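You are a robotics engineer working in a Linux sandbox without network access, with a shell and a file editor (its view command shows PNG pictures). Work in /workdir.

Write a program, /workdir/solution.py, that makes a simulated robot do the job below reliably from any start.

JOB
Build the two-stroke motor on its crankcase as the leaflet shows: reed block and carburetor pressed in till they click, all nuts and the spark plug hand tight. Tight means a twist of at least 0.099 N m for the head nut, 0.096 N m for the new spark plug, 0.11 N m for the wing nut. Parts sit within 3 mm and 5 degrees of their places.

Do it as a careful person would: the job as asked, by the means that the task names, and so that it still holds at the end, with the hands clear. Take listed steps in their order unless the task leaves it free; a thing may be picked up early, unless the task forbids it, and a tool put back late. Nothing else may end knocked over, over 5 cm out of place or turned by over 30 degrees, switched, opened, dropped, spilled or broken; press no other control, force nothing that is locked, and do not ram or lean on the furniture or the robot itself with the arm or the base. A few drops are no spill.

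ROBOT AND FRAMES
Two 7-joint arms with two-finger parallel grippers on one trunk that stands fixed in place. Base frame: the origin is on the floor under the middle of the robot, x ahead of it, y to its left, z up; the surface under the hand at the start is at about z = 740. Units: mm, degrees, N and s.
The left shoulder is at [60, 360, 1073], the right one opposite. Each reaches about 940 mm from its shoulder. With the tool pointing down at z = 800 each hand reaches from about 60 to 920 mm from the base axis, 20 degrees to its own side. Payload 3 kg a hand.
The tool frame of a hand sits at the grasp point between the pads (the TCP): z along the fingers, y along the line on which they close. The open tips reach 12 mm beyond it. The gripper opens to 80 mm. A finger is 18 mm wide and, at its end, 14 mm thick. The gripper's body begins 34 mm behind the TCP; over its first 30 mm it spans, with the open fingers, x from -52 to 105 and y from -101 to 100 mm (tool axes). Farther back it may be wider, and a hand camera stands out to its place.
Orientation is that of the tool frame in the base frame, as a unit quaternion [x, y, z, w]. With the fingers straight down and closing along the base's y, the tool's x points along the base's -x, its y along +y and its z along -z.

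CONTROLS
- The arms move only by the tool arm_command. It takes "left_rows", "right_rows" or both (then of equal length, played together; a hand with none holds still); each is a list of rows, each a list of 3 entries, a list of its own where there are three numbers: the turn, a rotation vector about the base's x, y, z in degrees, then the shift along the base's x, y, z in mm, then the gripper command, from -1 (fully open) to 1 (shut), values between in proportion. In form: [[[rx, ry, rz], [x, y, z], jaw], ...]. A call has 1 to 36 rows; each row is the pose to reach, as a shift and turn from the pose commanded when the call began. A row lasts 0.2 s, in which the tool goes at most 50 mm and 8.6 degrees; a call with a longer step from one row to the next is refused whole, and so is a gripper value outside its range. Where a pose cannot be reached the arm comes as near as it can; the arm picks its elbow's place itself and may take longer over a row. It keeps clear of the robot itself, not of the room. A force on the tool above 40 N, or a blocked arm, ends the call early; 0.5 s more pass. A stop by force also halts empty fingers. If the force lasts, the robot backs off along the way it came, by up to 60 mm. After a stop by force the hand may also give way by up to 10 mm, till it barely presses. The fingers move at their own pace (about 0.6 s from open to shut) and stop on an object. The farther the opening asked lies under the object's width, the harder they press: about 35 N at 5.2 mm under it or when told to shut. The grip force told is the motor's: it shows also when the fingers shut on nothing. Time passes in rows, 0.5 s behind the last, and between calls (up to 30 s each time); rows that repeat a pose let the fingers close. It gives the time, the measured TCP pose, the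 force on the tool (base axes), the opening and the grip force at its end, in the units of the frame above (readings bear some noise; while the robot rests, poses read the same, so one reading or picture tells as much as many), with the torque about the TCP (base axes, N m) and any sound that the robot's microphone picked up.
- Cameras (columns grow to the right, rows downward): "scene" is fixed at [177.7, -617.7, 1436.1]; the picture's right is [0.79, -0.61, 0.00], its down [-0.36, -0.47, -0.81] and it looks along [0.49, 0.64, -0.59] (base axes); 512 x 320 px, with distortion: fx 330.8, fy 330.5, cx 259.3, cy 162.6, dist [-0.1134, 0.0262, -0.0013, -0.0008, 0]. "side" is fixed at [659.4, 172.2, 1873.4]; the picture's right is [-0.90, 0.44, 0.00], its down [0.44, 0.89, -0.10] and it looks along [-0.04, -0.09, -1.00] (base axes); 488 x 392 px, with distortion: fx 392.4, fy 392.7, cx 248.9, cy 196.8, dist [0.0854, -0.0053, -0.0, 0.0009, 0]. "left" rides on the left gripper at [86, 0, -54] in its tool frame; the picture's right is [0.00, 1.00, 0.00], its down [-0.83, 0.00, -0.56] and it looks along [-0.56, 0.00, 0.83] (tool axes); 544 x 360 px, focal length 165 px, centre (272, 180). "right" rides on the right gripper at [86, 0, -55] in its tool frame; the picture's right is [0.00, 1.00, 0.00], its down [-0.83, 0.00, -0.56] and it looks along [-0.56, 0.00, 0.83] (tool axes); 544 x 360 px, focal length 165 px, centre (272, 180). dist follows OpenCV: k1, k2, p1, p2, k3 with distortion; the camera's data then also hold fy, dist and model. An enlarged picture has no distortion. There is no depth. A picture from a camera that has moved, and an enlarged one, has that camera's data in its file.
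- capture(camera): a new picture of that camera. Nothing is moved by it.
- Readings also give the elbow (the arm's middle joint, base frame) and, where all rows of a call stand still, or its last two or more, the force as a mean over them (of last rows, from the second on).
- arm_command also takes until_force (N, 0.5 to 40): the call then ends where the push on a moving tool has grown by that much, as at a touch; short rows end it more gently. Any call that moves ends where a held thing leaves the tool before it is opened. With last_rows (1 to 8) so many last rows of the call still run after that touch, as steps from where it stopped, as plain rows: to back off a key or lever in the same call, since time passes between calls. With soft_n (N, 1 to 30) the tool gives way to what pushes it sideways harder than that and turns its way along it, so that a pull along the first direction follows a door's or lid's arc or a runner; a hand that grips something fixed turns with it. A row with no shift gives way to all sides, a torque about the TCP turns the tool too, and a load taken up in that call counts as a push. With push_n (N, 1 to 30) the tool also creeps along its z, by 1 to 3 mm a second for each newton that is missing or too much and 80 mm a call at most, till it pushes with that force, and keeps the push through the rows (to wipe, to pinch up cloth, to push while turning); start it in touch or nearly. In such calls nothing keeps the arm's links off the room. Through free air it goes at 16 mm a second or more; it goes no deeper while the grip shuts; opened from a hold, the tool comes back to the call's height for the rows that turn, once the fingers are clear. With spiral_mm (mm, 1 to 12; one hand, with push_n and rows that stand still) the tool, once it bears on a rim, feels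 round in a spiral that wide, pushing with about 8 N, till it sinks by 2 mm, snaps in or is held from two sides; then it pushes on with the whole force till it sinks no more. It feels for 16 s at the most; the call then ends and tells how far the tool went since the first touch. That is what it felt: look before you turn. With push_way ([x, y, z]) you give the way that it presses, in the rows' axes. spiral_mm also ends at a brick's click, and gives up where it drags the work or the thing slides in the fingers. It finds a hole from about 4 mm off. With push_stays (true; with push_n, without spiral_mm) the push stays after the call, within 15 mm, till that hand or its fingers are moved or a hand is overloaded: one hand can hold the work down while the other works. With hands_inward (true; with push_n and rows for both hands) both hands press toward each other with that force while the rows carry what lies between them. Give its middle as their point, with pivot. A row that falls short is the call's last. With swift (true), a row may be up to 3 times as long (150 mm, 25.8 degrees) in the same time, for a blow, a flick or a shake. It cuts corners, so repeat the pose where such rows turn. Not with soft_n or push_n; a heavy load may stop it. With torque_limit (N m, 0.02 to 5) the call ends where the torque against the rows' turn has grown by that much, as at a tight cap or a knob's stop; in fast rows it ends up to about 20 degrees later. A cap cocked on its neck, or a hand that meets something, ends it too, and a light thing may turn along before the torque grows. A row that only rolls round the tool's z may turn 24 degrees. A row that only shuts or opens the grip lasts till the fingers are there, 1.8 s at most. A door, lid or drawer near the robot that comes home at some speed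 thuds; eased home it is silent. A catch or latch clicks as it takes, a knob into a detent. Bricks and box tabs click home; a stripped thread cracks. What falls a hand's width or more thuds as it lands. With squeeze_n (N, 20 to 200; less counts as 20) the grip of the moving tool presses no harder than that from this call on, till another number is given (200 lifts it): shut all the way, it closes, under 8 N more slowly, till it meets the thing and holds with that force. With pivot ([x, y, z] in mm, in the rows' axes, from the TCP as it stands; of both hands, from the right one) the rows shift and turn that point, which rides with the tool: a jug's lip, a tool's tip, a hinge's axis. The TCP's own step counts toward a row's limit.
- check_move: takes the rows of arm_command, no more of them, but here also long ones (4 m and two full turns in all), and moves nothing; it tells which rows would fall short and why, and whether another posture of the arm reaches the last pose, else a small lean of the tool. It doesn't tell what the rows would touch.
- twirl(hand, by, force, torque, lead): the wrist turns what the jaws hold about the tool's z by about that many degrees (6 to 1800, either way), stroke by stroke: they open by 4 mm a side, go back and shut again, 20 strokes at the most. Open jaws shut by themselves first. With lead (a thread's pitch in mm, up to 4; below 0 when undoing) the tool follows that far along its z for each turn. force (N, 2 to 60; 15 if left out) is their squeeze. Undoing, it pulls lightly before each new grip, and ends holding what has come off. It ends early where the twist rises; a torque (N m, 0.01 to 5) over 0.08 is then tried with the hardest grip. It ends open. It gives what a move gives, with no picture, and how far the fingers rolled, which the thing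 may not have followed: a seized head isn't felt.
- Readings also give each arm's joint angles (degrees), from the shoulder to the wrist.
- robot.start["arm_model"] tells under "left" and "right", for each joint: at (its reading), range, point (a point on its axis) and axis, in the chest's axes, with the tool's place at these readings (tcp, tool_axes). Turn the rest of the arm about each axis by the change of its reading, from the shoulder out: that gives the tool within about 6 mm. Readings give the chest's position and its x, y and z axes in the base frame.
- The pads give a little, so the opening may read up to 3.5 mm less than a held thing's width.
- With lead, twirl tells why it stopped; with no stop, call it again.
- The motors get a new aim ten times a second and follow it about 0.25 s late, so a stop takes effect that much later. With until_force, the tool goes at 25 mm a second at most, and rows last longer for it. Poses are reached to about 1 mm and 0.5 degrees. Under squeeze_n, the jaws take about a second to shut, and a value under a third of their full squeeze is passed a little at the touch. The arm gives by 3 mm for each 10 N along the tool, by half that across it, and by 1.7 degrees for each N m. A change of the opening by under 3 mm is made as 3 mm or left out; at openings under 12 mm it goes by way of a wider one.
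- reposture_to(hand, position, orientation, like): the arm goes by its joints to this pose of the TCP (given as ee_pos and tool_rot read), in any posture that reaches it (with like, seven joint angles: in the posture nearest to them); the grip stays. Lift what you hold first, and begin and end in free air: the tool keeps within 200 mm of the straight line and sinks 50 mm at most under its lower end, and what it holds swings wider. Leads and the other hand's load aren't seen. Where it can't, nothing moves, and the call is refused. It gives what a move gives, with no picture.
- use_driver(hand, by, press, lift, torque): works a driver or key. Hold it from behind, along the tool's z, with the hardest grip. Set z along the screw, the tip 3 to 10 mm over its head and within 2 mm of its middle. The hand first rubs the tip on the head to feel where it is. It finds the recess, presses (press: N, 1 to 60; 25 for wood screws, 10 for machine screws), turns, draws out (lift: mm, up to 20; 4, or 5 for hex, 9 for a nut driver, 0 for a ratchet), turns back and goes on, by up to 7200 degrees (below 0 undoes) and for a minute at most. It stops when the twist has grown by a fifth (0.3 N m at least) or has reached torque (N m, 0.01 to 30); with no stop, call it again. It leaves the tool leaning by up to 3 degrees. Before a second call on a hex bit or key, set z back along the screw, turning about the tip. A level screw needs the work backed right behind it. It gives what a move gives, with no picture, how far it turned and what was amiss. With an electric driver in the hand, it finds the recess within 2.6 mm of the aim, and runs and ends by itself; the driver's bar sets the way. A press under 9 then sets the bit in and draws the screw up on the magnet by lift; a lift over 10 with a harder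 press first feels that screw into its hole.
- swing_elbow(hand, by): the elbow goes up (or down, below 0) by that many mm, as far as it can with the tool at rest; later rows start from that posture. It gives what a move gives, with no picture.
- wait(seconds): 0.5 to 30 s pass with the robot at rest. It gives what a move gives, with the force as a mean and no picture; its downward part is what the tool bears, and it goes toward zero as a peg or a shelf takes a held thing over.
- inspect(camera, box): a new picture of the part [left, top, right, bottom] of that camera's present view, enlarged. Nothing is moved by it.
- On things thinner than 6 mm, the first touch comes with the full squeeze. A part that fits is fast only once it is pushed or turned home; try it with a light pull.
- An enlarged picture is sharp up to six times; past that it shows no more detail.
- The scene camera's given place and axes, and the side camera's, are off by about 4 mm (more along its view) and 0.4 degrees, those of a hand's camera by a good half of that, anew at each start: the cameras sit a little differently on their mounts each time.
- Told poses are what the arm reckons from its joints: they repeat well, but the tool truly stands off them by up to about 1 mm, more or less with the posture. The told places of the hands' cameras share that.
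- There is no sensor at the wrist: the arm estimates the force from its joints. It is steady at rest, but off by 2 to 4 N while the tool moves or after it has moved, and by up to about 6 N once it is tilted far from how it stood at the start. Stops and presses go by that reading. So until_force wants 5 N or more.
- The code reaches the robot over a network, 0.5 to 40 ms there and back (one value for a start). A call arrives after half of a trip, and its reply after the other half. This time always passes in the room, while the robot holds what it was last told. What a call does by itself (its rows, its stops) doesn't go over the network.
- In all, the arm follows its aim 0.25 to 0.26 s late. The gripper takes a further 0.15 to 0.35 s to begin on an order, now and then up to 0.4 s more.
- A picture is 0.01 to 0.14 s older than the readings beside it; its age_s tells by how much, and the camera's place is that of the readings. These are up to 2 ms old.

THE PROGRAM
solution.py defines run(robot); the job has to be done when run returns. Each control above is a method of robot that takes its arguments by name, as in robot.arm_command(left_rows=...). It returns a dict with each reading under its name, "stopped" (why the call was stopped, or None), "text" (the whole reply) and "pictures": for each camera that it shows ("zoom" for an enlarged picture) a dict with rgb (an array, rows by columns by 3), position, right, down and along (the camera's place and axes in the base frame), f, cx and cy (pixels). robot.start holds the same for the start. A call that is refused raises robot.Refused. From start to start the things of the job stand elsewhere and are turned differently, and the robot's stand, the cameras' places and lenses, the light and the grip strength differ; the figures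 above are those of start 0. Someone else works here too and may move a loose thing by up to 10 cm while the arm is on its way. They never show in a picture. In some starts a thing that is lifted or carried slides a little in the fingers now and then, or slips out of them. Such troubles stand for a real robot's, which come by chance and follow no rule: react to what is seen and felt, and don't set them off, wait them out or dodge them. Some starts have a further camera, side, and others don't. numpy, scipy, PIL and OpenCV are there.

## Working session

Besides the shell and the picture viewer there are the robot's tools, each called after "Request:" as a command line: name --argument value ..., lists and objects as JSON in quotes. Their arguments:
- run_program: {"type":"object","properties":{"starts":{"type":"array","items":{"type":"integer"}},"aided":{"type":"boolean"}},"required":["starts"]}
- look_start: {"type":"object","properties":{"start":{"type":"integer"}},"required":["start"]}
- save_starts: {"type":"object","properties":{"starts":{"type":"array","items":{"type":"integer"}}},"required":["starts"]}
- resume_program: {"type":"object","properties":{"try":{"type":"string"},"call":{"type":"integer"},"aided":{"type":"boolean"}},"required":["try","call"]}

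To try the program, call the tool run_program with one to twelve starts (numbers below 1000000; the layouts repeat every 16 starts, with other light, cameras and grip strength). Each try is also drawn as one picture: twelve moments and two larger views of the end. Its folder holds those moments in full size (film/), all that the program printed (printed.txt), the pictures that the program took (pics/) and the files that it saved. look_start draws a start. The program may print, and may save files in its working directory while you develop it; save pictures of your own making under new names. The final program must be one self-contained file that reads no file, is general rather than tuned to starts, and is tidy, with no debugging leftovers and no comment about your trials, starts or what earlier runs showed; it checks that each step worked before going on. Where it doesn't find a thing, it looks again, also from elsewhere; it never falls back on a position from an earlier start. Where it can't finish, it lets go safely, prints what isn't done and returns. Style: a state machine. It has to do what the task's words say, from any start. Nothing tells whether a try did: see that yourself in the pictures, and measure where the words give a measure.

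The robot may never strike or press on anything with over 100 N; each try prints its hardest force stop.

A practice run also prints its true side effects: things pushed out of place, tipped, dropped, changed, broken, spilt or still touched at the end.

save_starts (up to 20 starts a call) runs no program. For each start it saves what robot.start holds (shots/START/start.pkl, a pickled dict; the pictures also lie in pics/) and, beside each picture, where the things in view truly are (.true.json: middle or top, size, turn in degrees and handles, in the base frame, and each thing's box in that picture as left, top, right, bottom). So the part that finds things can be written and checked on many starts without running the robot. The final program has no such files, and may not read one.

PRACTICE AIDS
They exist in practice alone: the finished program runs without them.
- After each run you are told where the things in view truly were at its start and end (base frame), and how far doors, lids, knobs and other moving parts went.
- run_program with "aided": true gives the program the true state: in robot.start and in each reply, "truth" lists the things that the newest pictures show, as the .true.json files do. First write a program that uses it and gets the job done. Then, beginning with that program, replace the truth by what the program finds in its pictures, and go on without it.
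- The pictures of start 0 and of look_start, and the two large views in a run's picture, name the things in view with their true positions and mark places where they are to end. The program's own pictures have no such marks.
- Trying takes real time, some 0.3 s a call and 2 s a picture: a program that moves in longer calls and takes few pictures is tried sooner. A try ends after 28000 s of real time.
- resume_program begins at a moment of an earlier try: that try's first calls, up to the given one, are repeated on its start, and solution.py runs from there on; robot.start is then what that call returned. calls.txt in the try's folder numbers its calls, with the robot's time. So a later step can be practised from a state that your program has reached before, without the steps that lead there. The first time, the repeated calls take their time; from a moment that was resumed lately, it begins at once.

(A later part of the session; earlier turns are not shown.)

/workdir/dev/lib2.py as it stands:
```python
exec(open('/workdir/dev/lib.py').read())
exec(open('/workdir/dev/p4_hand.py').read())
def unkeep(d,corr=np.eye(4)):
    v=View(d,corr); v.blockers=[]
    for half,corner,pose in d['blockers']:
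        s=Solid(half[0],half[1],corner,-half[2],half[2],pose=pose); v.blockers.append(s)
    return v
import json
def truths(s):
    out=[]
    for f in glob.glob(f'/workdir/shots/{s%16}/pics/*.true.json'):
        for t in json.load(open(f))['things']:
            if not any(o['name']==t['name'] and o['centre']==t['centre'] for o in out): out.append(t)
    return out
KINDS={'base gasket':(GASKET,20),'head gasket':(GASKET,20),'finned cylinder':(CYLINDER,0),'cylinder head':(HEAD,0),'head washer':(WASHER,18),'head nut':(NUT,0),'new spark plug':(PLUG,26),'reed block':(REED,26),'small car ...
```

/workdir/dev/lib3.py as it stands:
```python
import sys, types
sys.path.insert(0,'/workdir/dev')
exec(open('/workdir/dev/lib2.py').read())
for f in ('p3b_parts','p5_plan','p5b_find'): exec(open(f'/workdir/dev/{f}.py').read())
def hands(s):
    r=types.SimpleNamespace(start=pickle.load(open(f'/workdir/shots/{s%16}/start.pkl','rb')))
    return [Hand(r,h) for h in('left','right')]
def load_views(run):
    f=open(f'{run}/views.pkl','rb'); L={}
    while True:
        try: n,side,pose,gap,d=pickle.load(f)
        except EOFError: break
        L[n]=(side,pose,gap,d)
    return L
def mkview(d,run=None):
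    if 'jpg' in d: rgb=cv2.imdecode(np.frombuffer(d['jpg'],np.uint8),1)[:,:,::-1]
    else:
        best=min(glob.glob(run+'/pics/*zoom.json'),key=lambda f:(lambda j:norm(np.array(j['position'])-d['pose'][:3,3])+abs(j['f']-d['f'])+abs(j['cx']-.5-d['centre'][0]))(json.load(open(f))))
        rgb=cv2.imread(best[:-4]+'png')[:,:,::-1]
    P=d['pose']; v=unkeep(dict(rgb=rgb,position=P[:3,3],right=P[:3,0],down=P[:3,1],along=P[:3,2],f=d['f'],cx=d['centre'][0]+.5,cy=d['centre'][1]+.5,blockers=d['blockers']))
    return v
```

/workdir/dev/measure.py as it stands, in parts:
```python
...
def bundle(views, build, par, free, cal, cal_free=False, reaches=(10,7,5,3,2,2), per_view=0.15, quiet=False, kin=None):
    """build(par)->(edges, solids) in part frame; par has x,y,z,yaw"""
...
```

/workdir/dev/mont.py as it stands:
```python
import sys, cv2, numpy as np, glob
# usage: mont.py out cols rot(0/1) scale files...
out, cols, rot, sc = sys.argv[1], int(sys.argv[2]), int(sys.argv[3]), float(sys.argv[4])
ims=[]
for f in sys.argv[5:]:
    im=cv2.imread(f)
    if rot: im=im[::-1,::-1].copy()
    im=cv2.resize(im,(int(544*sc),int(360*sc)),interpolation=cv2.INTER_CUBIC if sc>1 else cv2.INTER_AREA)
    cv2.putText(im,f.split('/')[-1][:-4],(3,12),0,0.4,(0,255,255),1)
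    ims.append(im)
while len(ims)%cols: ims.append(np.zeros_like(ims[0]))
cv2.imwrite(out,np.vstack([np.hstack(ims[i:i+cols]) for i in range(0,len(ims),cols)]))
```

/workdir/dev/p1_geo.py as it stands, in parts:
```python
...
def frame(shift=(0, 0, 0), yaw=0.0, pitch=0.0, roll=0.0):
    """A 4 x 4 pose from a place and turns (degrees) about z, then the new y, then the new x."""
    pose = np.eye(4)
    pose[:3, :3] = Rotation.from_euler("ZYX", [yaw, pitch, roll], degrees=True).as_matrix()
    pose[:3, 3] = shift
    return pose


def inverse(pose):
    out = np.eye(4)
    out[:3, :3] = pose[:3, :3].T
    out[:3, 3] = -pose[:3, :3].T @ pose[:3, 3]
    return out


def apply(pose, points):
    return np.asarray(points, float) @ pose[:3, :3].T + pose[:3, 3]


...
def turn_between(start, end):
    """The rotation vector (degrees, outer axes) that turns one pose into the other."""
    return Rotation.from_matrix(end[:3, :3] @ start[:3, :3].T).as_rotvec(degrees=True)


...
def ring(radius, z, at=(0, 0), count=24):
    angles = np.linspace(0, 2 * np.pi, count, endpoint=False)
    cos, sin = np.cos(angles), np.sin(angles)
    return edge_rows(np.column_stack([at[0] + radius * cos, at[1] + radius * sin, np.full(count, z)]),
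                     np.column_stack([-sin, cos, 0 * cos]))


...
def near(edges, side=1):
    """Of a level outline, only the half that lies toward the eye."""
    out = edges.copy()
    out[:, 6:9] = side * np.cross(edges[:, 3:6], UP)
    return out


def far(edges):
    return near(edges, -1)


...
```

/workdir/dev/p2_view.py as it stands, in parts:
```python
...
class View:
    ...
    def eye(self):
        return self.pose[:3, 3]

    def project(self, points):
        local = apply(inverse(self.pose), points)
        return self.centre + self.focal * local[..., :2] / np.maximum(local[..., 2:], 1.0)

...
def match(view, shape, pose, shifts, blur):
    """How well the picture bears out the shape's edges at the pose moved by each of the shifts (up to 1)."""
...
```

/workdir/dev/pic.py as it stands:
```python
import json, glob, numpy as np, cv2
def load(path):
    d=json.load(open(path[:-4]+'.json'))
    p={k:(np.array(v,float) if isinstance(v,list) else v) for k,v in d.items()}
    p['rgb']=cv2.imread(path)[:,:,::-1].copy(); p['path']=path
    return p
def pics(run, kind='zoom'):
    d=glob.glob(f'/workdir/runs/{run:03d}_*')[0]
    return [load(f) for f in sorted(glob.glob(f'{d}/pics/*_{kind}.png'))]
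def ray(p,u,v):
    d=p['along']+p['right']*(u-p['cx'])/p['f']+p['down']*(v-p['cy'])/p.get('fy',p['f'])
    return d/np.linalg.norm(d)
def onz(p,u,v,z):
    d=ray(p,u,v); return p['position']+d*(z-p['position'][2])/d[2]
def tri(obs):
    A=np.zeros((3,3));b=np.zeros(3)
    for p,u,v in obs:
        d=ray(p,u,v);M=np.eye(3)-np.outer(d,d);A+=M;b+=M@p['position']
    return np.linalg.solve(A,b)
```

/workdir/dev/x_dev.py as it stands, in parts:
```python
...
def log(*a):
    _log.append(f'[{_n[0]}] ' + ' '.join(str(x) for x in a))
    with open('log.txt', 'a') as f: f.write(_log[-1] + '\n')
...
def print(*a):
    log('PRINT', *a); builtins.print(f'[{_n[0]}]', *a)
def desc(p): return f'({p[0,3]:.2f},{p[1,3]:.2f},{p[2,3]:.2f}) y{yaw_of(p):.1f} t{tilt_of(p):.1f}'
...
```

```bash
cd /workdir; cat > dev/lg.sh <<'E'
#!/bin/bash
# lg.sh run [from] [to] [all]
awk -v a=${2:-0} -v b=${3:-99999} -v all=${4:-0} '{n=substr($1,2)+0; if(n>=a&&n<=b&&(all||$0!~/arm_c/||$0~/stopped|heard/)) print}' runs/$1/log.txt | grep -v -E '^\[[0-9]+\] (APPROACH|GRIP|CARRY|INSERT|RELEASE|VERIFY|FIND|CALIB)' | sed -E 's/ +/ /g; s/; the commanded pose is now the measured one//; s/(\[ |\[)/[/g' | cut -c1-${W:-230}
E
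chmod +x dev/lg.sh; dev/lg.sh 010_start0; echo; dev/lg.sh 010_start2 60 80 1
```

```text
[27] SURVEY base gasket 0
[43] found 19 
[43] CHOOSE base gasket 0
[43] plan left 27 (675.05,365.78,760.80) y81.9 t0.0 hold (0.00,0.00,5.00) y180.0 t0.0 rock 0.0 yaw 180 rel 57.0 spot False
[45] fit 1 approach GASKET (674.91,366.08,760.75) y81.9 t0.0 moved [-0.14 0.3 -0.05 0. -0. 0. ] [0.81]
[49] fit 2 grip GASKET (674.95,365.89,760.89) y81.8 t0.0 moved [0.04 -0.19 0.14 0. -0. -0.07] [0.8, 0.74]
[51] fit 3 grip GASKET (673.78,366.56,760.87) y81.8 t0.5 moved [-1.17 0.67 -0.02 0.38 -0.38 0.01] [0.69]
[51] fit 4 hold_in GASKET (673.84,365.80,760.31) y81.6 t0.2 moved [0.05 -0.76 -0.56 -0.36 0.15 -0.18] [0.75]
[54] fit 5 hold_in GASKET (734.15,79.66,946.99) y89.7 t0.5 moved [-0.02 0.16 0.16 -0.06 0.03 0.1 ] [0.74]
[54] NOTE slid [0.16 -0.02 -0.16] [0.03 -0.06 -0.1 ] 0.74 [0.74 0.16 0.56] [-0.09 -0.38 0.18]
[57] fit 6 register CRANKCASE (734.64,81.08,820.56) y-90.1 t0.1 moved [0.4 0.04 -0.04 -0. 0. -0.05] [0.77, 0]
[58] fit 7 hold_in GASKET (735.06,80.93,922.12) y89.7 t0.6 moved [-0.03 -0.19 -0.17 0.01 0.02 -0.14] [0.71]
[58] NOTE slid [-0.19 -0.02 0.17] [0.02 0.01 0.14] 0.71 [0.74 0.16 0.56] [-0.09 -0.38 0.18]
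[64] NOTE down to 46.09 of 46.56
[69] fit 8 verify GASKET (733.75,81.08,820.43) y89.9 t0.1 moved [-0.89 -0. -0.13 -0.04 -0.06 -0.02] [0.67]
[69] CHOOSE cylinder 1
[69] plan left 18 (782.81,233.16,740.15) y-101.1 t0.0 hold (0.00,0.00,41.00) y0.0 t0.0 rock 0.0 yaw 0 rel 19.5 spot False
[71] fit 9 approach CYLINDER (782.81,231.45,740.20) y-101.3 t0.0 moved [-0. -0.22 0.04 -0. 0. -0.17] [0.72]
[75] fit 10 grip CYLINDER (782.89,232.07,740.43) y-101.3 t0.0 moved [0.08 0.62 0.23 -0. 0. -0.01] [0.75, 0.62]
[77] fit 11 grip CYLINDER (781.71,233.25,740.43) y-101.6 t0.1 moved [-1.18 1.18 -0. -0.05 -0.06 -0.32] [0.71]
[77] fit 12 hold_in CYLINDER (781.70,233.26,740.43) y-101.6 t0.1 moved [-0.01 0. -0. 0. 0.01 -0. ] [0.71]
[80] fit 13 hold_in CYLINDER (734.15,80.85,947.48) y-90.1 t0.2 moved [0.11 0.22 0.04 -0.06 -0.04 0.12] [0.65]
[80] NOTE slid [0.22 0.11 -0.04] [-0.04 -0.06 -0.12] 0.65 [0. 0.01 0. ] [0.01 -0. 0. ]
[83] fit 14 register CRANKCASE (734.41,81.19,820.56) y-90.0 t0.1 moved [-0.22 0.11 0. -0. 0. 0.04] [0, 0]
[84] fit 15 hold_in CYLINDER (733.80,81.77,922.56) y-89.7 t0.2 moved [0.08 -0.98 -0.02 0.03 -0.06 -0.05] [0.68]
[84] NOTE slid [0.52 0.07 0.02] [-0.06 0.03 0.05] 0.68 [0. 0.01 0. ] [0.01 -0. 0. ]
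[90] NOTE down to 18.08 of 18.65
[95] fit 16 verify CYLINDER (734.60,81.04,822.50) y-90.0 t0.3 moved [0.19 -0.15 0.43 -0.14 0.31 -0.01] [0.72]
[95] CHOOSE head gasket 2
[95] plan left 6 (658.14,247.00,760.62) y82.0 t0.0 hold (0.00,0.00,5.00) y180.0 t0.0 rock 0.0 yaw 180 rel 9.0 spot False
[97] fit 17 approach GASKET (657.85,246.24,760.62) y81.8 t0.0 moved [-0.29 0.74 -0. -0. -0. -0.22] [0.77]
[101] fit 18 grip GASKET (657.74,246.13,760.15) y81.8 t0.0 moved [-0.11 -0.11 -0.47 -0. 0. 0.01] [0.76, 0.67]
[103] fit 19 grip GASKET (656.04,246.90,760.17) y81.3 t0.3 moved [-1.7 0.77 0.01 -0.19 -0.19 -0.44] [0.72]
[103] fit 20 hold_in GASKET (656.06,247.21,760.41) y81.4 t0.2 moved [0.02 0.31 0.24 0.15 -0.03 0.02] [0.73]
[106] fit 21 hold_in GASKET (734.67,81.53,947.72) y89.9 t0.3 moved [0.55 0.05 0.09 0. -0.02 0.15] [0.72]
[106] NOTE slid [0.05 0.55 -0.1 ] [-0.02 -0. -0.15] 0.72 [-0.31 -0.03 -0.24] [0.01 0.16 -0.02]
[109] fit 22 register CRANKCASE (734.48,81.16,820.56) y-90.1 t0.1 moved [0.06 -0.03 -0. 0. 0. -0.05] [0, 0]
[110] fit 23 hold_in GASKET (734.31,82.42,922.71) y89.9 t0.4 moved [0.18 -0.12 0.2 -0.12 0.1 -0.19] [0.71]
[110] NOTE slid [-0.12 0.18 -0.2 ] [0.09 -0.13 0.19] 0.71 [-0.31 -0.03 -0.24] [0.01 0.16 -0.02]
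[116] NOTE down to 9.21 of 9.27
[121] fit 24 verify GASKET (734.70,81.64,874.57) y89.9 t0.3 moved [0.29 0.46 0.51 -0.14 -0.22 -0. ] [0.77]
[121] CHOOSE cylinder head 3
[121] plan left 50 (775.70,393.69,740.51) y80.4 t0.0 hold (0.00,0.00,17.38) y0.0 t10.0 rock 2.666666666666666 yaw 0 rel 0.0 spot False
[123] fit 25 approach HEAD (775.56,393.88,740.53) y80.5 t0.0 moved [-0.13 0.19 0.01 0. -0. 0.06] [0.72]
[127] fit 26 grip HEAD (775.66,393.84,740.45) y80.4 t0.0 moved [0.1 -0.04 -0.07 -0. -0. -0.03] [0.72, 0.58]
[129] fit 27 grip HEAD (774.16,393.59,740.45) y80.5 t0.2 moved [-1.5 -0.24 -0. -0.24 -0.01 0.07] [0.65]
[129] fit 28 hold_in HEAD (774.23,393.90,740.22) y80.5 t0.1 moved [0.07 0.3 -0.23 0.15 -0.02 0.01] [0.66]
[132] fit 29 hold_in HEAD (733.53,73.97,938.64) y-90.3 t4.4 moved [-0.19 -0.64 -0.75 -0.44 -0.25 -0.46] [0.31]
[132] NOTE slid [-8.61 -0.16 7.12] [-0.31 -4.22 0.44] 0.31 [-0.31 0.01 0.23] [-0.01 0.15 -0.01]
[135] fit 30 register CRANKCASE (734.30,80.77,820.56) y-90.1 t0.1 moved [-0.18 -0.39 -0. 0. -0. 0.01] [0, 0]
[136] fit 31 hold_in HEAD (734.41,81.13,922.61) y-90.3 t0.7 moved [0.19 0.17 -0.15 -0.05 -0.47 -0.16] [0.27]
[136] NOTE slid [0.12 0.2 0.17] [-0.49 -0.05 0.04] 0.27 [-0.31 0.01 0.23] [-0.01 0.15 -0.01]
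[142] arm_c l 14 {'until_force': 10} [733.8, 85.6, 933.4] F [-0.1, -0.1, 1.2] M [-0.03, -0.06, 0.24] gap 57.9 33.0 t 237.3 stopped in row 4 (left hand): the force on the tool changed by as much as was asked; the commanded pose now
[142] NOTE down to 31.23 of 0.0
[142] PRINT Not done: sticks
[142] END 284

[60] arm_c l 8 {'until_force': 8} [735.3, 81.6, 913.2] F [0.7, -0.1, 2.1] M [0.11, 0.15, -0.04] gap 57.1 18.0 t 126.9 
[61] arm_c l 18 {'until_force': 10} [734.5, 81.7, 870.7] F [1.0, -0.6, 0.9] M [0.07, 0.21, -0.01] gap 57.1 17.7 t 131.0 
[61] NOTE down to 44.26 of 44.23
[62] arm_c l 1 [734.6, 81.6, 870.7] F [0.6, 0.0, 0.5] M [0.13, 0.2, 0.03] gap 74.2 0.0 t 132.2 
[63] arm_c l 6 [735.3, 81.9, 918.5] F [0.3, -0.2, 1.6] M [0.11, 0.1, -0.25] gap 74.2 0.2 t 133.9 
[64] arm_c l 2 [734.7, 82.1, 953.5] F [0.4, -1.0, 1.1] M [0.21, 0.13, -0.36] gap 74.2 0.1 t 134.8 
[65] arm_c l 1 [734.8, 82.2, 953.4] F [0.7, 0.4, 0.6] M [0.04, 0.13, -0.27] gap 79.9 0.0 t 135.9 
[66] fit 8 verify GASKET (736.06,80.76,819.51) y-90.2 t0.1 moved [-0.64 -0.05 -0.14 -0.08 -0.08 -0.21] [0.63]
[66] CHOOSE cylinder 1
[66] plan left 60 (851.76,166.24,739.45) y-81.2 t0.0 hold (-10.00,0.00,41.00) y0.0 t0.0 rock -8.0 yaw 0 rel 19.5 spot False
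[67] arm_c l 8 [850.3, 176.3, 856.2] F [0.0, 1.1, 0.0] M [-0.06, 0.12, -0.18] gap 79.9 0.2 t 138.4 
[68] fit 9 approach CYLINDER (851.76,165.86,739.48) y-81.2 t0.0 moved [0.01 -0.38 0.03 -0. -0. -0.01] [0.8]
[69] arm_c l 1 [850.3, 176.4, 855.7] F [-0.1, 1.0, -0.2] M [0.02, 0.05, -0.19] gap 74.9 0.1 t 139.6 
[70] arm_c l 3 [850.8, 175.1, 816.3] F [0.9, -0.8, 1.0] M [0.21, 0.3, -0.14] gap 74.9 0.0 t 140.7 
[71] arm_c l 9 {'until_force': 10} [849.8, 176.0, 779.7] F [0.9, 0.7, 1.0] M [0.04, 0.02, -0.04] gap 74.9 0.0 t 143.0 
[72] fit 10 grip CYLINDER (851.68,166.02,739.68) y-81.3 t0.0 moved [-0.08 0.17 0.2 -0. 0. -0.04] [0.81, 0.65]
[73] arm_c l 1 {'squeeze_n': 200.0} [849.8, 175.6, 780.2] F [2.3, 1.0, 3.5] M [0.05, 0.2, -0.08] gap 60.1 37.0 t 144.8 
[74] arm_c l 1 [849.9, 175.3, 779.1] F [-0.1, -0.2, 1.6] M [0.07, 0.15, -0.08] gap 74.2 0.0 t 145.7 
[75] arm_c l 4 [849.8, 175.6, 854.6] F [0.8, 0.3, 1.1] M [0.03, 0.19, -0.1] gap 74.2 0.0 t 147.0 
[75] PRINT cylinder: the grip missed it
[75] SURVEY cylinder 1
[76] arm_c l 18 [389.7, 330.2, 1112.5] F [0.3, -0.6, 0.9] M [0.26, 0.08, -0.14] gap 74.2 0.0 t 151.3 
[77] arm_c r 10 [668.8, -259.5, 1057.4] F [0.9, -0.4, 0.6] M [0.22, -0.04, -0.2] gap 79.9 0.1 t 153.9 
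```

```bash
cd /workdir; for s in 2 4 6; do echo == $s; dev/lg.sh 010_start$s | grep -E "NOTE|plan|stopped|heard|END" | cut -c1-170 | tail -22; done
```

```text
== 2
[87] plan left 61 (852.86,166.24,739.51) y-81.8 t0.0 hold (-10.00,0.00,41.00) y0.0 t0.0 rock -8.0 yaw 0 rel 19.5 spot False
[112] plan left 63 (854.96,166.32,739.50) y-81.7 t0.0 hold (-10.00,0.00,41.00) y0.0 t0.0 rock -8.0 yaw 0 rel 19.5 spot False
[143] plan left 68 (857.43,166.40,739.29) y-81.8 t0.0 hold (-10.00,0.00,41.00) y0.0 t0.0 rock -8.0 yaw 0 rel 19.5 spot False
[168] plan left 70 (859.38,167.24,739.41) y-81.9 t0.0 hold (-10.00,0.00,41.00) y0.0 t0.0 rock -8.0 yaw 0 rel 19.5 spot False
[189] plan left 72 (860.55,166.79,739.53) y-82.2 t0.0 hold (0.00,0.00,41.74) y0.0 t5.0 rock -8.0 yaw 0 rel 20.6 spot False
[200] NOTE slid [0.27 1.9 1.63] [-3.35 -0.04 0.03] 0.61 [0.59 -0.01 -0.17] [-0.02 -0.09 -0.06]
[204] NOTE slid [0.2 0.22 -0.11] [-0.26 0.03 -0.1 ] 0.61 [0.59 -0.01 -0.17] [-0.02 -0.09 -0.06]
[208] NOTE down to 17.52 of 18.23
[213] plan left 6 (671.36,287.35,759.75) y-90.5 t0.0 hold (0.00,0.00,5.00) y0.0 t0.0 rock 0.0 yaw 0 rel 9.0 spot False
[224] NOTE slid [-0.4 -0.13 -0.42] [-0.09 -0.1 -0.16] 0.75 [0.21 -0.01 -0.17] [-0.01 -0.12 -0.01]
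[228] NOTE slid [0.45 -0.01 -0.17] [0.13 0. -0.02] 0.74 [0.21 -0.01 -0.17] [-0.01 -0.12 -0.01]
[234] NOTE down to 8.48 of 8.66
[239] plan left 31 (838.78,306.80,739.58) y66.3 t0.0 hold (0.00,0.00,17.38) y180.0 t10.0 rock -2.666666666666667 yaw 180 rel 0.0 spot False
[250] NOTE slid [-0.79 0.62 0.32] [-0.84 -0.13 -0.22] 0.6 [-0.86 -0.05 -0.61] [0.02 0.43 0.01]
[254] NOTE slid [0.37 -0.18 -0.11] [-0.02 -0.01 0.06] 0.61 [-0.86 -0.05 -0.61] [0.02 0.43 0.01]
[260] NOTE down to -0.45 of 0.0
[265] plan left 8 (599.66,323.08,757.61) y0.0 t0.0 hold (0.00,0.00,8.00) y-90.0 t0.0 rock 0.0 yaw 150 rel 5.5 spot False
[276] NOTE slid [0.37 -0.58 -1.05] [-1.01 0.95 0. ] 0.52 [-0.79 4.3 2.8 ] [9.12 0.27 0.16]
[280] NOTE slid [0.6 -0.01 -0.43] [-1.03 0.36 0. ] 0.57 [-0.79 4.3 2.8 ] [9.12 0.27 0.16]
[285] arm_c l 8 {'until_force': 8} [755.8, 53.0, 918.2] F [-4.3, -0.3, 2.5] M [0.38, 0.25, -0.07] gap 13.2 37.1 t 485.9 stopped in row 8 (left hand): the force on the too
[285] NOTE down to 12.61 of 8.3
[285] END 521
== 4
[67] plan left 18 (806.77,262.74,739.72) y-94.9 t0.0 hold (0.00,0.00,41.00) y0.0 t0.0 rock 0.0 yaw 0 rel 19.5 spot False
[78] NOTE slid [-0.41 0.04 -0.24] [0.02 -0.13 -0.15] 0.6 [0.05 0.02 -0.03] [0.02 -0.02 0. ]
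[82] NOTE slid [-0.09 -0.09 0.17] [-0.02 0.19 -0.04] 0.61 [0.05 0.02 -0.03] [0.02 -0.02 0. ]
[88] NOTE down to 8.5 of 8.38
[93] plan left 6 (709.63,282.72,759.87) y-90.9 t0.0 hold (0.00,0.00,5.00) y0.0 t0.0 rock 0.0 yaw 0 rel 9.0 spot False
[104] NOTE slid [-0.24 -0.05 -0.22] [-0.13 0.04 -0.09] 0.77 [0.39 0.03 -0.31] [0.03 -0.21 -0.01]
[108] NOTE slid [0.21 0.23 -0.02] [0.01 -0.01 -0.11] 0.75 [0.39 0.03 -0.31] [0.03 -0.21 -0.01]
[114] NOTE down to 9.43 of 8.91
[119] plan left 3 (827.73,412.30,739.61) y-74.5 t0.0 hold (0.00,0.00,16.00) y0.0 t0.0 rock 0.0 yaw 0 rel 0.0 spot False
[130] NOTE slid [-0.59 0.03 -0.19] [0.11 -0.05 0.09] 0.54 [0.69 0.01 -0.4 ] [0.02 -0.3 -0.02]
[134] NOTE slid [0.09 0.29 -0.03] [0.03 -0.03 0.07] 0.54 [0.69 0.01 -0.4 ] [0.02 -0.3 -0.02]
[140] NOTE down to -0.09 of 0.0
[145] plan left 8 (637.74,268.73,757.55) y0.0 t0.0 hold (0.00,0.00,8.00) y-90.0 t0.0 rock 0.0 yaw 150 rel 5.5 spot False
[156] NOTE slid [1.24 -0.16 0.35] [0.34 0.2 0. ] 0.77 [0.04 -0.76 -0.61] [-0.36 -0.41 -0.03]
[160] NOTE slid [-0.09 0.23 0.06] [0.03 0.28 0. ] 0.75 [0.04 -0.76 -0.61] [-0.36 -0.41 -0.03]
[165] NOTE down to 6.91 of 6.17
[170] plan left 8 (638.60,318.88,757.52) y-0.0 t0.0 hold (0.00,0.00,8.00) y-90.0 t0.0 rock 0.0 yaw 150 rel 5.5 spot False
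[181] NOTE slid [3.25 -0.31 -0.54] [1.07 1.01 0. ] 0.66 [0.77 2.03 0.67] [8.06 -0.63 -0.3 ]
[185] NOTE slid [0.5 0.38 -0.2 ] [0.87 0.25 0. ] 0.58 [0.77 2.03 0.67] [8.06 -0.63 -0.3 ]
[189] arm_c l 8 {'until_force': 8} [717.2, 104.0, 919.6] F [0.2, -1.2, 0.3] M [-0.03, -0.06, -0.04] gap 13.3 30.8 t 284.4 stopped in row 8 (left hand): the force on the t
[189] NOTE down to 14.42 of 8.41
[189] END 328
== 6
[43] plan left 27 (675.20,389.81,759.59) y-75.5 t0.0 hold (0.00,0.00,5.00) y0.0 t0.0 rock 0.0 yaw 0 rel 57.0 spot False
[54] NOTE slid [-0.37 -0.28 -0.04] [0.05 -0.08 -0.04] 0.76 [0.27 -0.02 -0.21] [0.02 -0.14 0.02]
[58] NOTE slid [-0.07 0.19 -0.16] [-0.02 0.07 -0.03] 0.75 [0.27 -0.02 -0.21] [0.02 -0.14 0.02]
[64] NOTE down to 45.44 of 45.63
[69] plan left 18 (819.06,204.06,739.30) y-98.9 t0.0 hold (0.00,0.00,41.00) y0.0 t0.0 rock 0.0 yaw 0 rel 19.5 spot False
[80] NOTE slid [0.32 0.16 -0.4 ] [-0.09 -0.06 -0.04] 0.59 [-0.21 -0.01 0.09] [-0. 0.06 0.01]
[84] NOTE slid [-0.04 0.36 0.17] [-0.03 0.05 -0.03] 0.63 [-0.21 -0.01 0.09] [-0. 0.06 0.01]
[90] NOTE down to 9.52 of 9.73
[95] plan left 6 (705.43,273.45,759.60) y-75.5 t0.0 hold (0.00,0.00,5.00) y0.0 t0.0 rock 0.0 yaw 0 rel 9.0 spot False
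[106] NOTE slid [-0.33 -0.21 0.12] [-0.05 0.02 -0.05] 0.73 [0.18 -0. -0.14] [0.01 -0.09 0.01]
[110] NOTE slid [-0.17 0.35 0.02] [0.06 -0.05 -0.05] 0.74 [0.18 -0. -0.14] [0.01 -0.09 0.01]
[116] NOTE down to 8.33 of 8.6
[121] END 242
```

```bash
cd /workdir; r=runs/010_start0; python dev/mont.py pics/m.png 3 1 1 $r/f027*.jpg $r/f029*.jpg $r/f030*.jpg $(ls runs/010_start2/f*.jpg | tail -7 | sed -n '2p;3p;5p') $(ls runs/010_start4/f*.jpg | tail -7 | sed -n '2p;3p;5p'); dev/lg.sh 010_start0 128 142 1 | cut -c1-170
```

```text
[128] arm_c l 1 {'squeeze_n': 200.0} [775.3, 393.6, 758.0] F [-0.6, -1.1, 1.0] M [0.18, -0.1, -0.2] gap 58.6 34.8 t 218.9 
[129] fit 27 grip HEAD (774.16,393.59,740.45) y80.5 t0.2 moved [-1.5 -0.24 -0. -0.24 -0.01 0.07] [0.65]
[129] fit 28 hold_in HEAD (774.23,393.90,740.22) y80.5 t0.1 moved [0.07 0.3 -0.23 0.15 -0.02 0.01] [0.66]
[130] arm_c l 5 [775.5, 393.3, 783.0] F [-1.0, -1.8, -2.2] M [0.15, 0.03, -0.04] gap 58.6 34.8 t 220.6 
[131] arm_c l 28 [732.9, 81.4, 964.9] F [-1.5, -0.3, -1.7] M [0.11, -0.16, -0.13] gap 57.9 32.7 t 226.8 
[132] fit 29 hold_in HEAD (733.53,73.97,938.64) y-90.3 t4.4 moved [-0.19 -0.64 -0.75 -0.44 -0.25 -0.46] [0.31]
[132] NOTE slid [-8.61 -0.16 7.12] [-0.31 -4.22 0.44] 0.31 [-0.31 0.01 0.23] [-0.01 0.15 -0.01]
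[134] arm_c l 2 [733.6, 86.4, 949.5] F [-1.0, -0.6, -1.7] M [0.19, -0.19, -0.03] gap 57.9 33.3 t 228.0 
[135] fit 30 register CRANKCASE (734.30,80.77,820.56) y-90.1 t0.1 moved [-0.18 -0.39 -0. 0. -0. 0.01] [0, 0]
[136] fit 31 hold_in HEAD (734.41,81.13,922.61) y-90.3 t0.7 moved [0.19 0.17 -0.15 -0.05 -0.47 -0.16] [0.27]
[136] NOTE slid [0.12 0.2 0.17] [-0.49 -0.05 0.04] 0.27 [-0.31 0.01 0.23] [-0.01 0.15 -0.01]
[137] arm_c l 5 [734.2, 85.9, 941.3] F [-1.0, -0.2, -1.7] M [0.12, -0.17, -0.03] gap 57.9 33.3 t 229.8 
[138] arm_c l 4 [732.9, 85.4, 941.4] F [-1.3, -0.3, -1.6] M [0.11, -0.21, 0.03] gap 57.9 32.7 t 231.1 
[139] arm_c l 4 [734.2, 86.5, 942.0] F [-1.4, 0.5, -2.0] M [0.28, -0.2, -0.11] gap 57.9 33.3 t 232.4 
[140] arm_c l 4 [733.9, 85.9, 941.7] F [-1.0, 0.3, -1.3] M [0.21, -0.22, 0.05] gap 57.9 33.1 t 233.8 
[141] arm_c l 8 {'until_force': 8} [733.5, 85.4, 935.4] F [-0.3, -0.2, 1.4] M [-0.01, 0.01, 0.13] gap 57.9 32.0 t 236.0 
[142] arm_c l 14 {'until_force': 10} [733.8, 85.6, 933.4] F [-0.1, -0.1, 1.2] M [-0.03, -0.06, 0.24] gap 57.9 33.0 t 237.3 stopped in row 4 (left hand): the force on the 
[142] NOTE down to 31.23 of 0.0
[142] PRINT Not done: sticks
[142] END 284
```

View /workdir/pics/m.png

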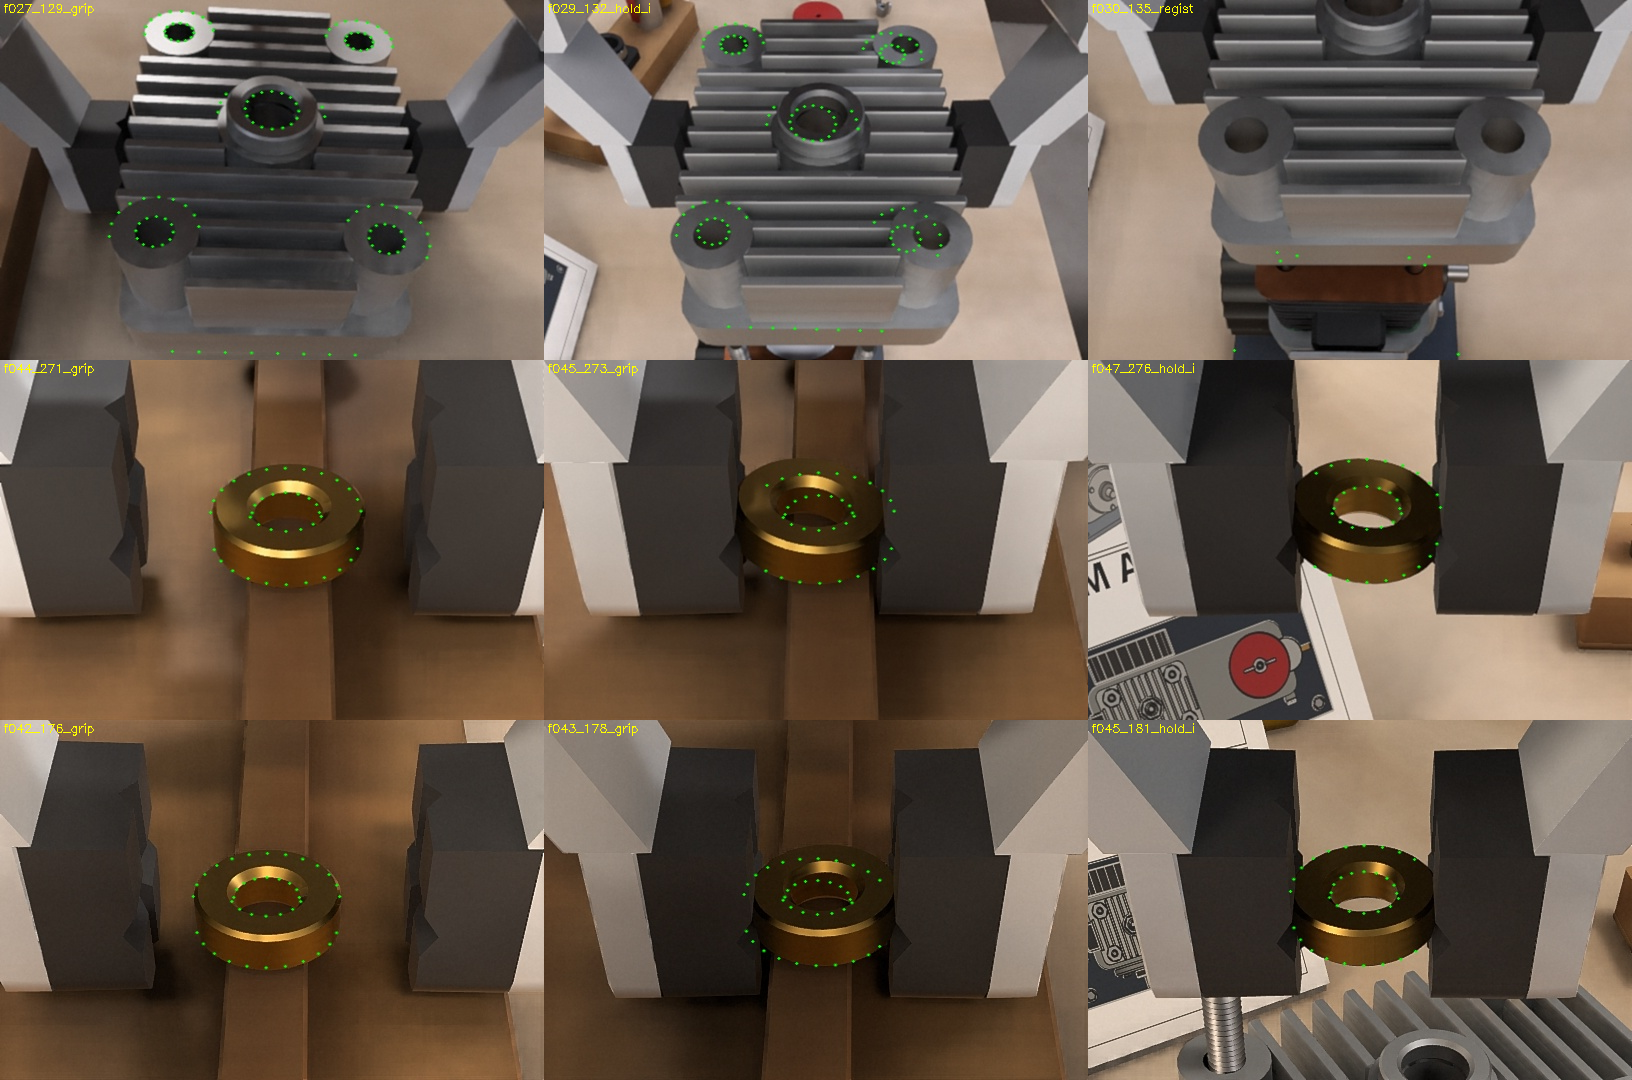

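```bash
cd /workdir; cat dev/measure.py | head -60; python - <<'E'
import json,glob
seen={}
for f in glob.glob('/workdir/shots/0/pics/*.true.json'):
    for t in json.load(open(f))['things']: seen[t['name']]=t.get('size')
print(seen)
E
```

```text
# dev tool: fit shape parameters, poses and the camera correction over many views
import sys; sys.path.insert(0,'/workdir/dev')
exec(open('/workdir/dev/p1_geo.py').read()); exec(open('/workdir/dev/p2_view.py').read())
from pic import *
from scipy.optimize import least_squares
np.set_printoptions(precision=2,suppress=True,linewidth=180)
def _vis(v,E,S=()):
    f=np.sum(E[:,6:9]*(v.eye-E[:,:3]),axis=1)>=0; P=v.outline(E)[0]
    return f&v.frames(P)&v.unhidden(P,S)
View.visible=_vis
def corr(d): return nudged(np.eye(4), np.r_[d[:3], np.radians(d[3:6])])
def draw(v, edges, solids=(), scale=2, img=None, col=(0,255,0)):
    im = cv2.resize(v.rgb[:,:,::-1].astype(np.uint8),None,fx=scale,fy=scale,interpolation=cv2.INTER_CUBIC) if img is None else img
    P,px,n = v.outline(edges); ok=v.visible(edges,solids)
    for q in px[ok]: cv2.circle(im,tuple(np.round(((q+.5)*scale-.5)*16).astype(int)),16,col,-1,cv2.LINE_AA,4)
    return im
def sheet(ims, out, cols=2, flip=True):
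    ims=[i[::-1,::-1] if flip else i for i in ims]
    while len(ims)%cols: ims.append(np.zeros_like(ims[0]))
    cv2.imwrite(out,np.vstack([np.hstack(ims[i:i+cols]) for i in range(0,len(ims),cols)]))
def bundle(views, build, par, free, cal, cal_free=False, reaches=(10,7,5,3,2,2), per_view=0.15, quiet=False, kin=None):
    """build(par)->(edges, solids) in part frame; par has x,y,z,yaw"""
    par=dict(par); cal=np.array(cal,float); off=np.zeros((len(views),3))
    def unpack(x):
        p=dict(par); p.update(zip(free,x[:len(free)])); k=len(free)
        c=x[k:k+6] if cal_free else cal
        return p,c,x[k+6:].reshape(-1,3)
    def world(p):
        e,s=build(p); T=frame((p['x'],p['y'],p['z']),p['yaw'],p.get('pitch',0),p.get('roll',0)); return moved_edges(e,T),[q.placed(T) for q in s]
    def setv(c,o):
        K=corr(c)
        for v,d in zip(views,o): v.pose=shifted(v.told@K,d)
    x=np.r_[[par[k] for k in free],cal,off.ravel()]
    for reach in reaches:
        p,c,o=unpack(x); setv(c,o); E,S=world(p); obs=[]
        for v in views:
            P,px,n=v.outline(E); ok=np.flatnonzero(v.visible(E,S))
            d,w=v.nearest_edges(px[ok],n[ok],reach); obs.append((ok,px[ok]+d[:,None]*n[ok],n[ok],np.sqrt(w)))
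        def res(x, split=False):
            p,c,o=unpack(x); setv(c,o); E,_=world(p); r=[]
            for v,(ok,q,n,w) in zip(views,obs):
                e=((v.outline(E[ok])[1]-q)*n).sum(1)
                s=max(reach/3,.6)
                r.append(e if split else w*np.sign(e)*s*np.sqrt(np.log1p((e/s)**2))/1.0)
            if split: return r
            return np.concatenate(r+[o.ravel()/per_view*2, x[len(free):len(free)+6]/np.array([3,3,3,.3,.3,.3])*2, (x[:len(free)]-[par[k] for k in free])*0.01])
        x=least_squares(res,x,max_nfev=8,x_scale='jac').x
    r=res(x,True); p,c,o=unpack(x)
    if not quiet:
        print({k:round(float(p[k]),2) for k in free}); print(' cal',c,' med res',np.array([np.median(np.abs(e)) for e in r]), 'offs',np.linalg.norm(o,axis=1))
    E,S=world(p)
    return p,c,E,S
{'base gasket': [78.0, 58.0, 2.0], 'finned cylinder': [94.0, 58.0, 52.0], 'head gasket': [78.0, 58.0, 2.0], 'cylinder head': [78.0, 58.0, 28.0], 'head washer': [14.0, 14.0, 4.0], 'filter dish': [56.0, 56.0, 11.0], 'pleated filter': [47.0, 45.0, 28.0], 'filter cover': [56.0, 56.0, 10.0], 'head nut': [13.0, 15.0, 12.0], 'new spark plug': [18.0, 16.0, 66.0]}
```

```bash
cd /workdir; cat > dev/t11.py <<'E'
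exec(open('/workdir/dev/lib3.py').read())
np.set_printoptions(precision=2,suppress=True)
ims=[]
for run,ns in (('010_start2',(271,273,276)),('010_start4',(151,153,156)),('010_start4',(176,178,181))):
    L=load_views('runs/'+run)
    for n in ns:
        side,tool,gap,d=L[n]; v=mkview(d)
        c=v.project(apply(tool,[(0,0,6)]))[0].astype(int)
        im=v.rgb[max(c[1]-85,0):c[1]+85,c[0]-110:c[0]+110][::-1,::-1,::-1]
        ims.append(cv2.resize(np.clip(255*(im/255)**0.7,0,255).astype(np.uint8),(550,425),interpolation=cv2.INTER_CUBIC))
cv2.imwrite('pics/m.png',np.vstack([np.hstack(ims[i:i+3]) for i in (0,3,6)]))
E
python dev/t11.py
```

```text
(no output)
```

View /workdir/pics/m.png

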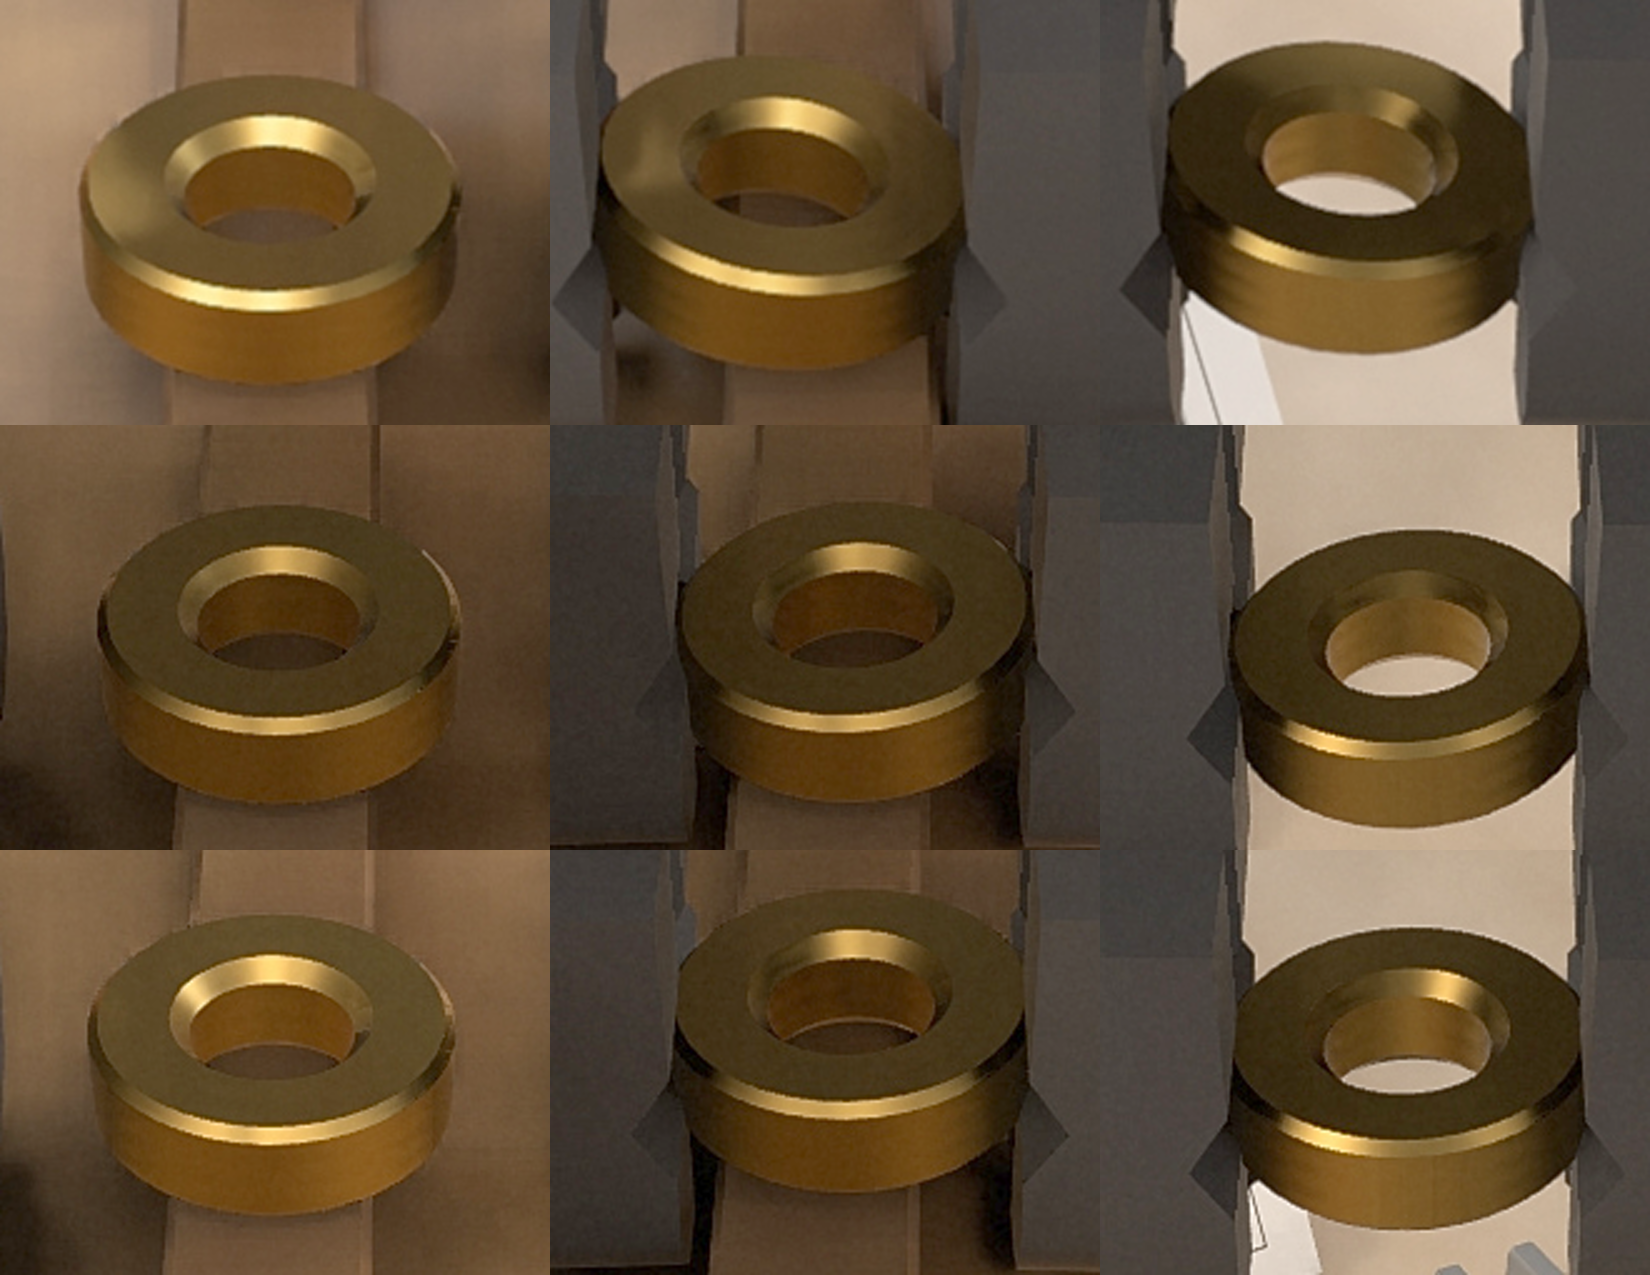

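```bash
cd /workdir; cat >> dev/lib3.py <<'E'
import re
def fits(run):
    out=[]
    for l in open(f'{run}/log.txt'):
        m=re.match(r'\[(\d+)\]\s+fit (\d+) (\w+) (\w+) \(([^)]*)\) y(\S+) t(\S+)',l)
        if m: out.append((int(m[1]),m[3],m[4],frame([float(x) for x in m[5].split(',')],float(m[6]))))
    return out
E
cat > dev/t12.py <<'E'
exec(open('/workdir/dev/lib3.py').read())
for s in (0,2,4,6):
    run=f'runs/010_start{s}'; L=load_views(run)
    st=pickle.load(open(sorted(glob.glob(run+'/state_*'))[0],'rb'))
    print(s,'corr',st['hands'][0][0][:3,3],turn_between(np.eye(4),st['hands'][0][0]))
    print('  y:',np.array([(inverse(L[n][1])@p)[1,3] for n,who,sh,p in fits(run) if who=='hold_in' and sh in('GASKET','CYLINDER')]))
    print('  pre xz:',[(inverse(L[n][1])@p)[[0,2],3] for n,who,sh,p in fits(run) if who=='grip' and sh in('WASHER',)])
def build(p):
    return np.vstack([far(ring(p['r'],p['h1'],count=40)),near(ring(p['r'],p['h0'],count=40)),near(ring(p['ri'],3.5,count=24)),far(ring(p['rb'],p['hb'],count=24)),far(ring(p['ri'],3.5,count=24)),near(ring(p['rt'],3.5,count=40))]),[]
for s,a,b in ((2,267,271),(4,147,151),(4,172,176)):
    run=f'runs/010_start{s}'; L=load_views(run)
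    P=[p for n,who,sh,p in fits(run) if n==b][0]
    vs=[mkview(L[n][3]) for n in (a,b)]
    bundle(vs,build,dict(x=P[0,3],y=P[1,3],z=P[2,3],yaw=0,r=7.2,h1=3.1,h0=.3,ri=3.9,rb=3.2,hb=2.8,rt=6.7),['x','y','z','r','h1','h0','ri','rb','hb','rt'],np.zeros(6),per_view=0.05,reaches=(5,4,3,2,2)); print(desc(P))
E
python dev/t12.py
```

```text
0 corr [ 1.58 -0.34 -0.  ] [ 0.03 -0.09  0.04]
  y: [-1.31 -1.33 -1.35 -1.58 -1.47 -1.4  -1.64 -1.09 -0.92]
  pre xz: []
2 corr [-0.44  0.42  3.45] [0.   0.06 0.09]
  y: [ 1.56  1.31  1.57 -2.6  -0.71 -0.49  1.56  1.43  1.42]
  pre xz: [array([0.11, 8.32]), array([0.3 , 8.22])]
4 corr [-1.09 -0.24 -1.13] [ 0.08 -0.18 -0.09]
  y: [-1.51 -1.53 -1.69 -1.66 -1.63 -1.71 -1.56 -1.62 -1.39]
  pre xz: [array([0.41, 8.14]), array([0.05, 8.23]), array([0.93, 7.19]), array([0.95, 6.8 ])]
6 corr [ 2.87 -1.2   1.95] [ 0.19 -0.06 -0.13]
  y: [-1.04 -1.32 -1.13 -1.5  -1.33 -0.97 -0.98 -1.19 -0.83]
  pre xz: []
{'x': 599.37, 'y': 322.5, 'z': 757.8, 'r': 7.13, 'h1': 3.23, 'h0': -0.34, 'ri': 4.01, 'rb': 3.22, 'hb': 2.73, 'rt': 6.86}
 cal [0. 0. 0. 0. 0. 0.]  med res [1.24 0.29] offs [0.05 0.05]
(599.6,322.6,757.6) yaw 0.0 tilt 0.0
{'x': 637.52, 'y': 268.89, 'z': 758.58, 'r': 7.11, 'h1': 3.21, 'h0': -0.23, 'ri': 3.96, 'rb': 3.22, 'hb': 2.76, 'rt': 6.78}
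 cal [0. 0. 0. 0. 0. 0.]  med res [0.19 0.15] offs [0.01 0.01]
(637.5,269.1,758.5) yaw 0.0 tilt 0.0
{'x': 638.29, 'y': 318.91, 'z': 758.49, 'r': 7.11, 'h1': 3.23, 'h0': -0.25, 'ri': 3.95, 'rb': 3.19, 'hb': 2.77, 'rt': 6.78}
 cal [0. 0. 0. 0. 0. 0.]  med res [0.3  0.16] offs [0.04 0.04]
(638.3,319.0,758.3) yaw 0.0 tilt 0.0
```

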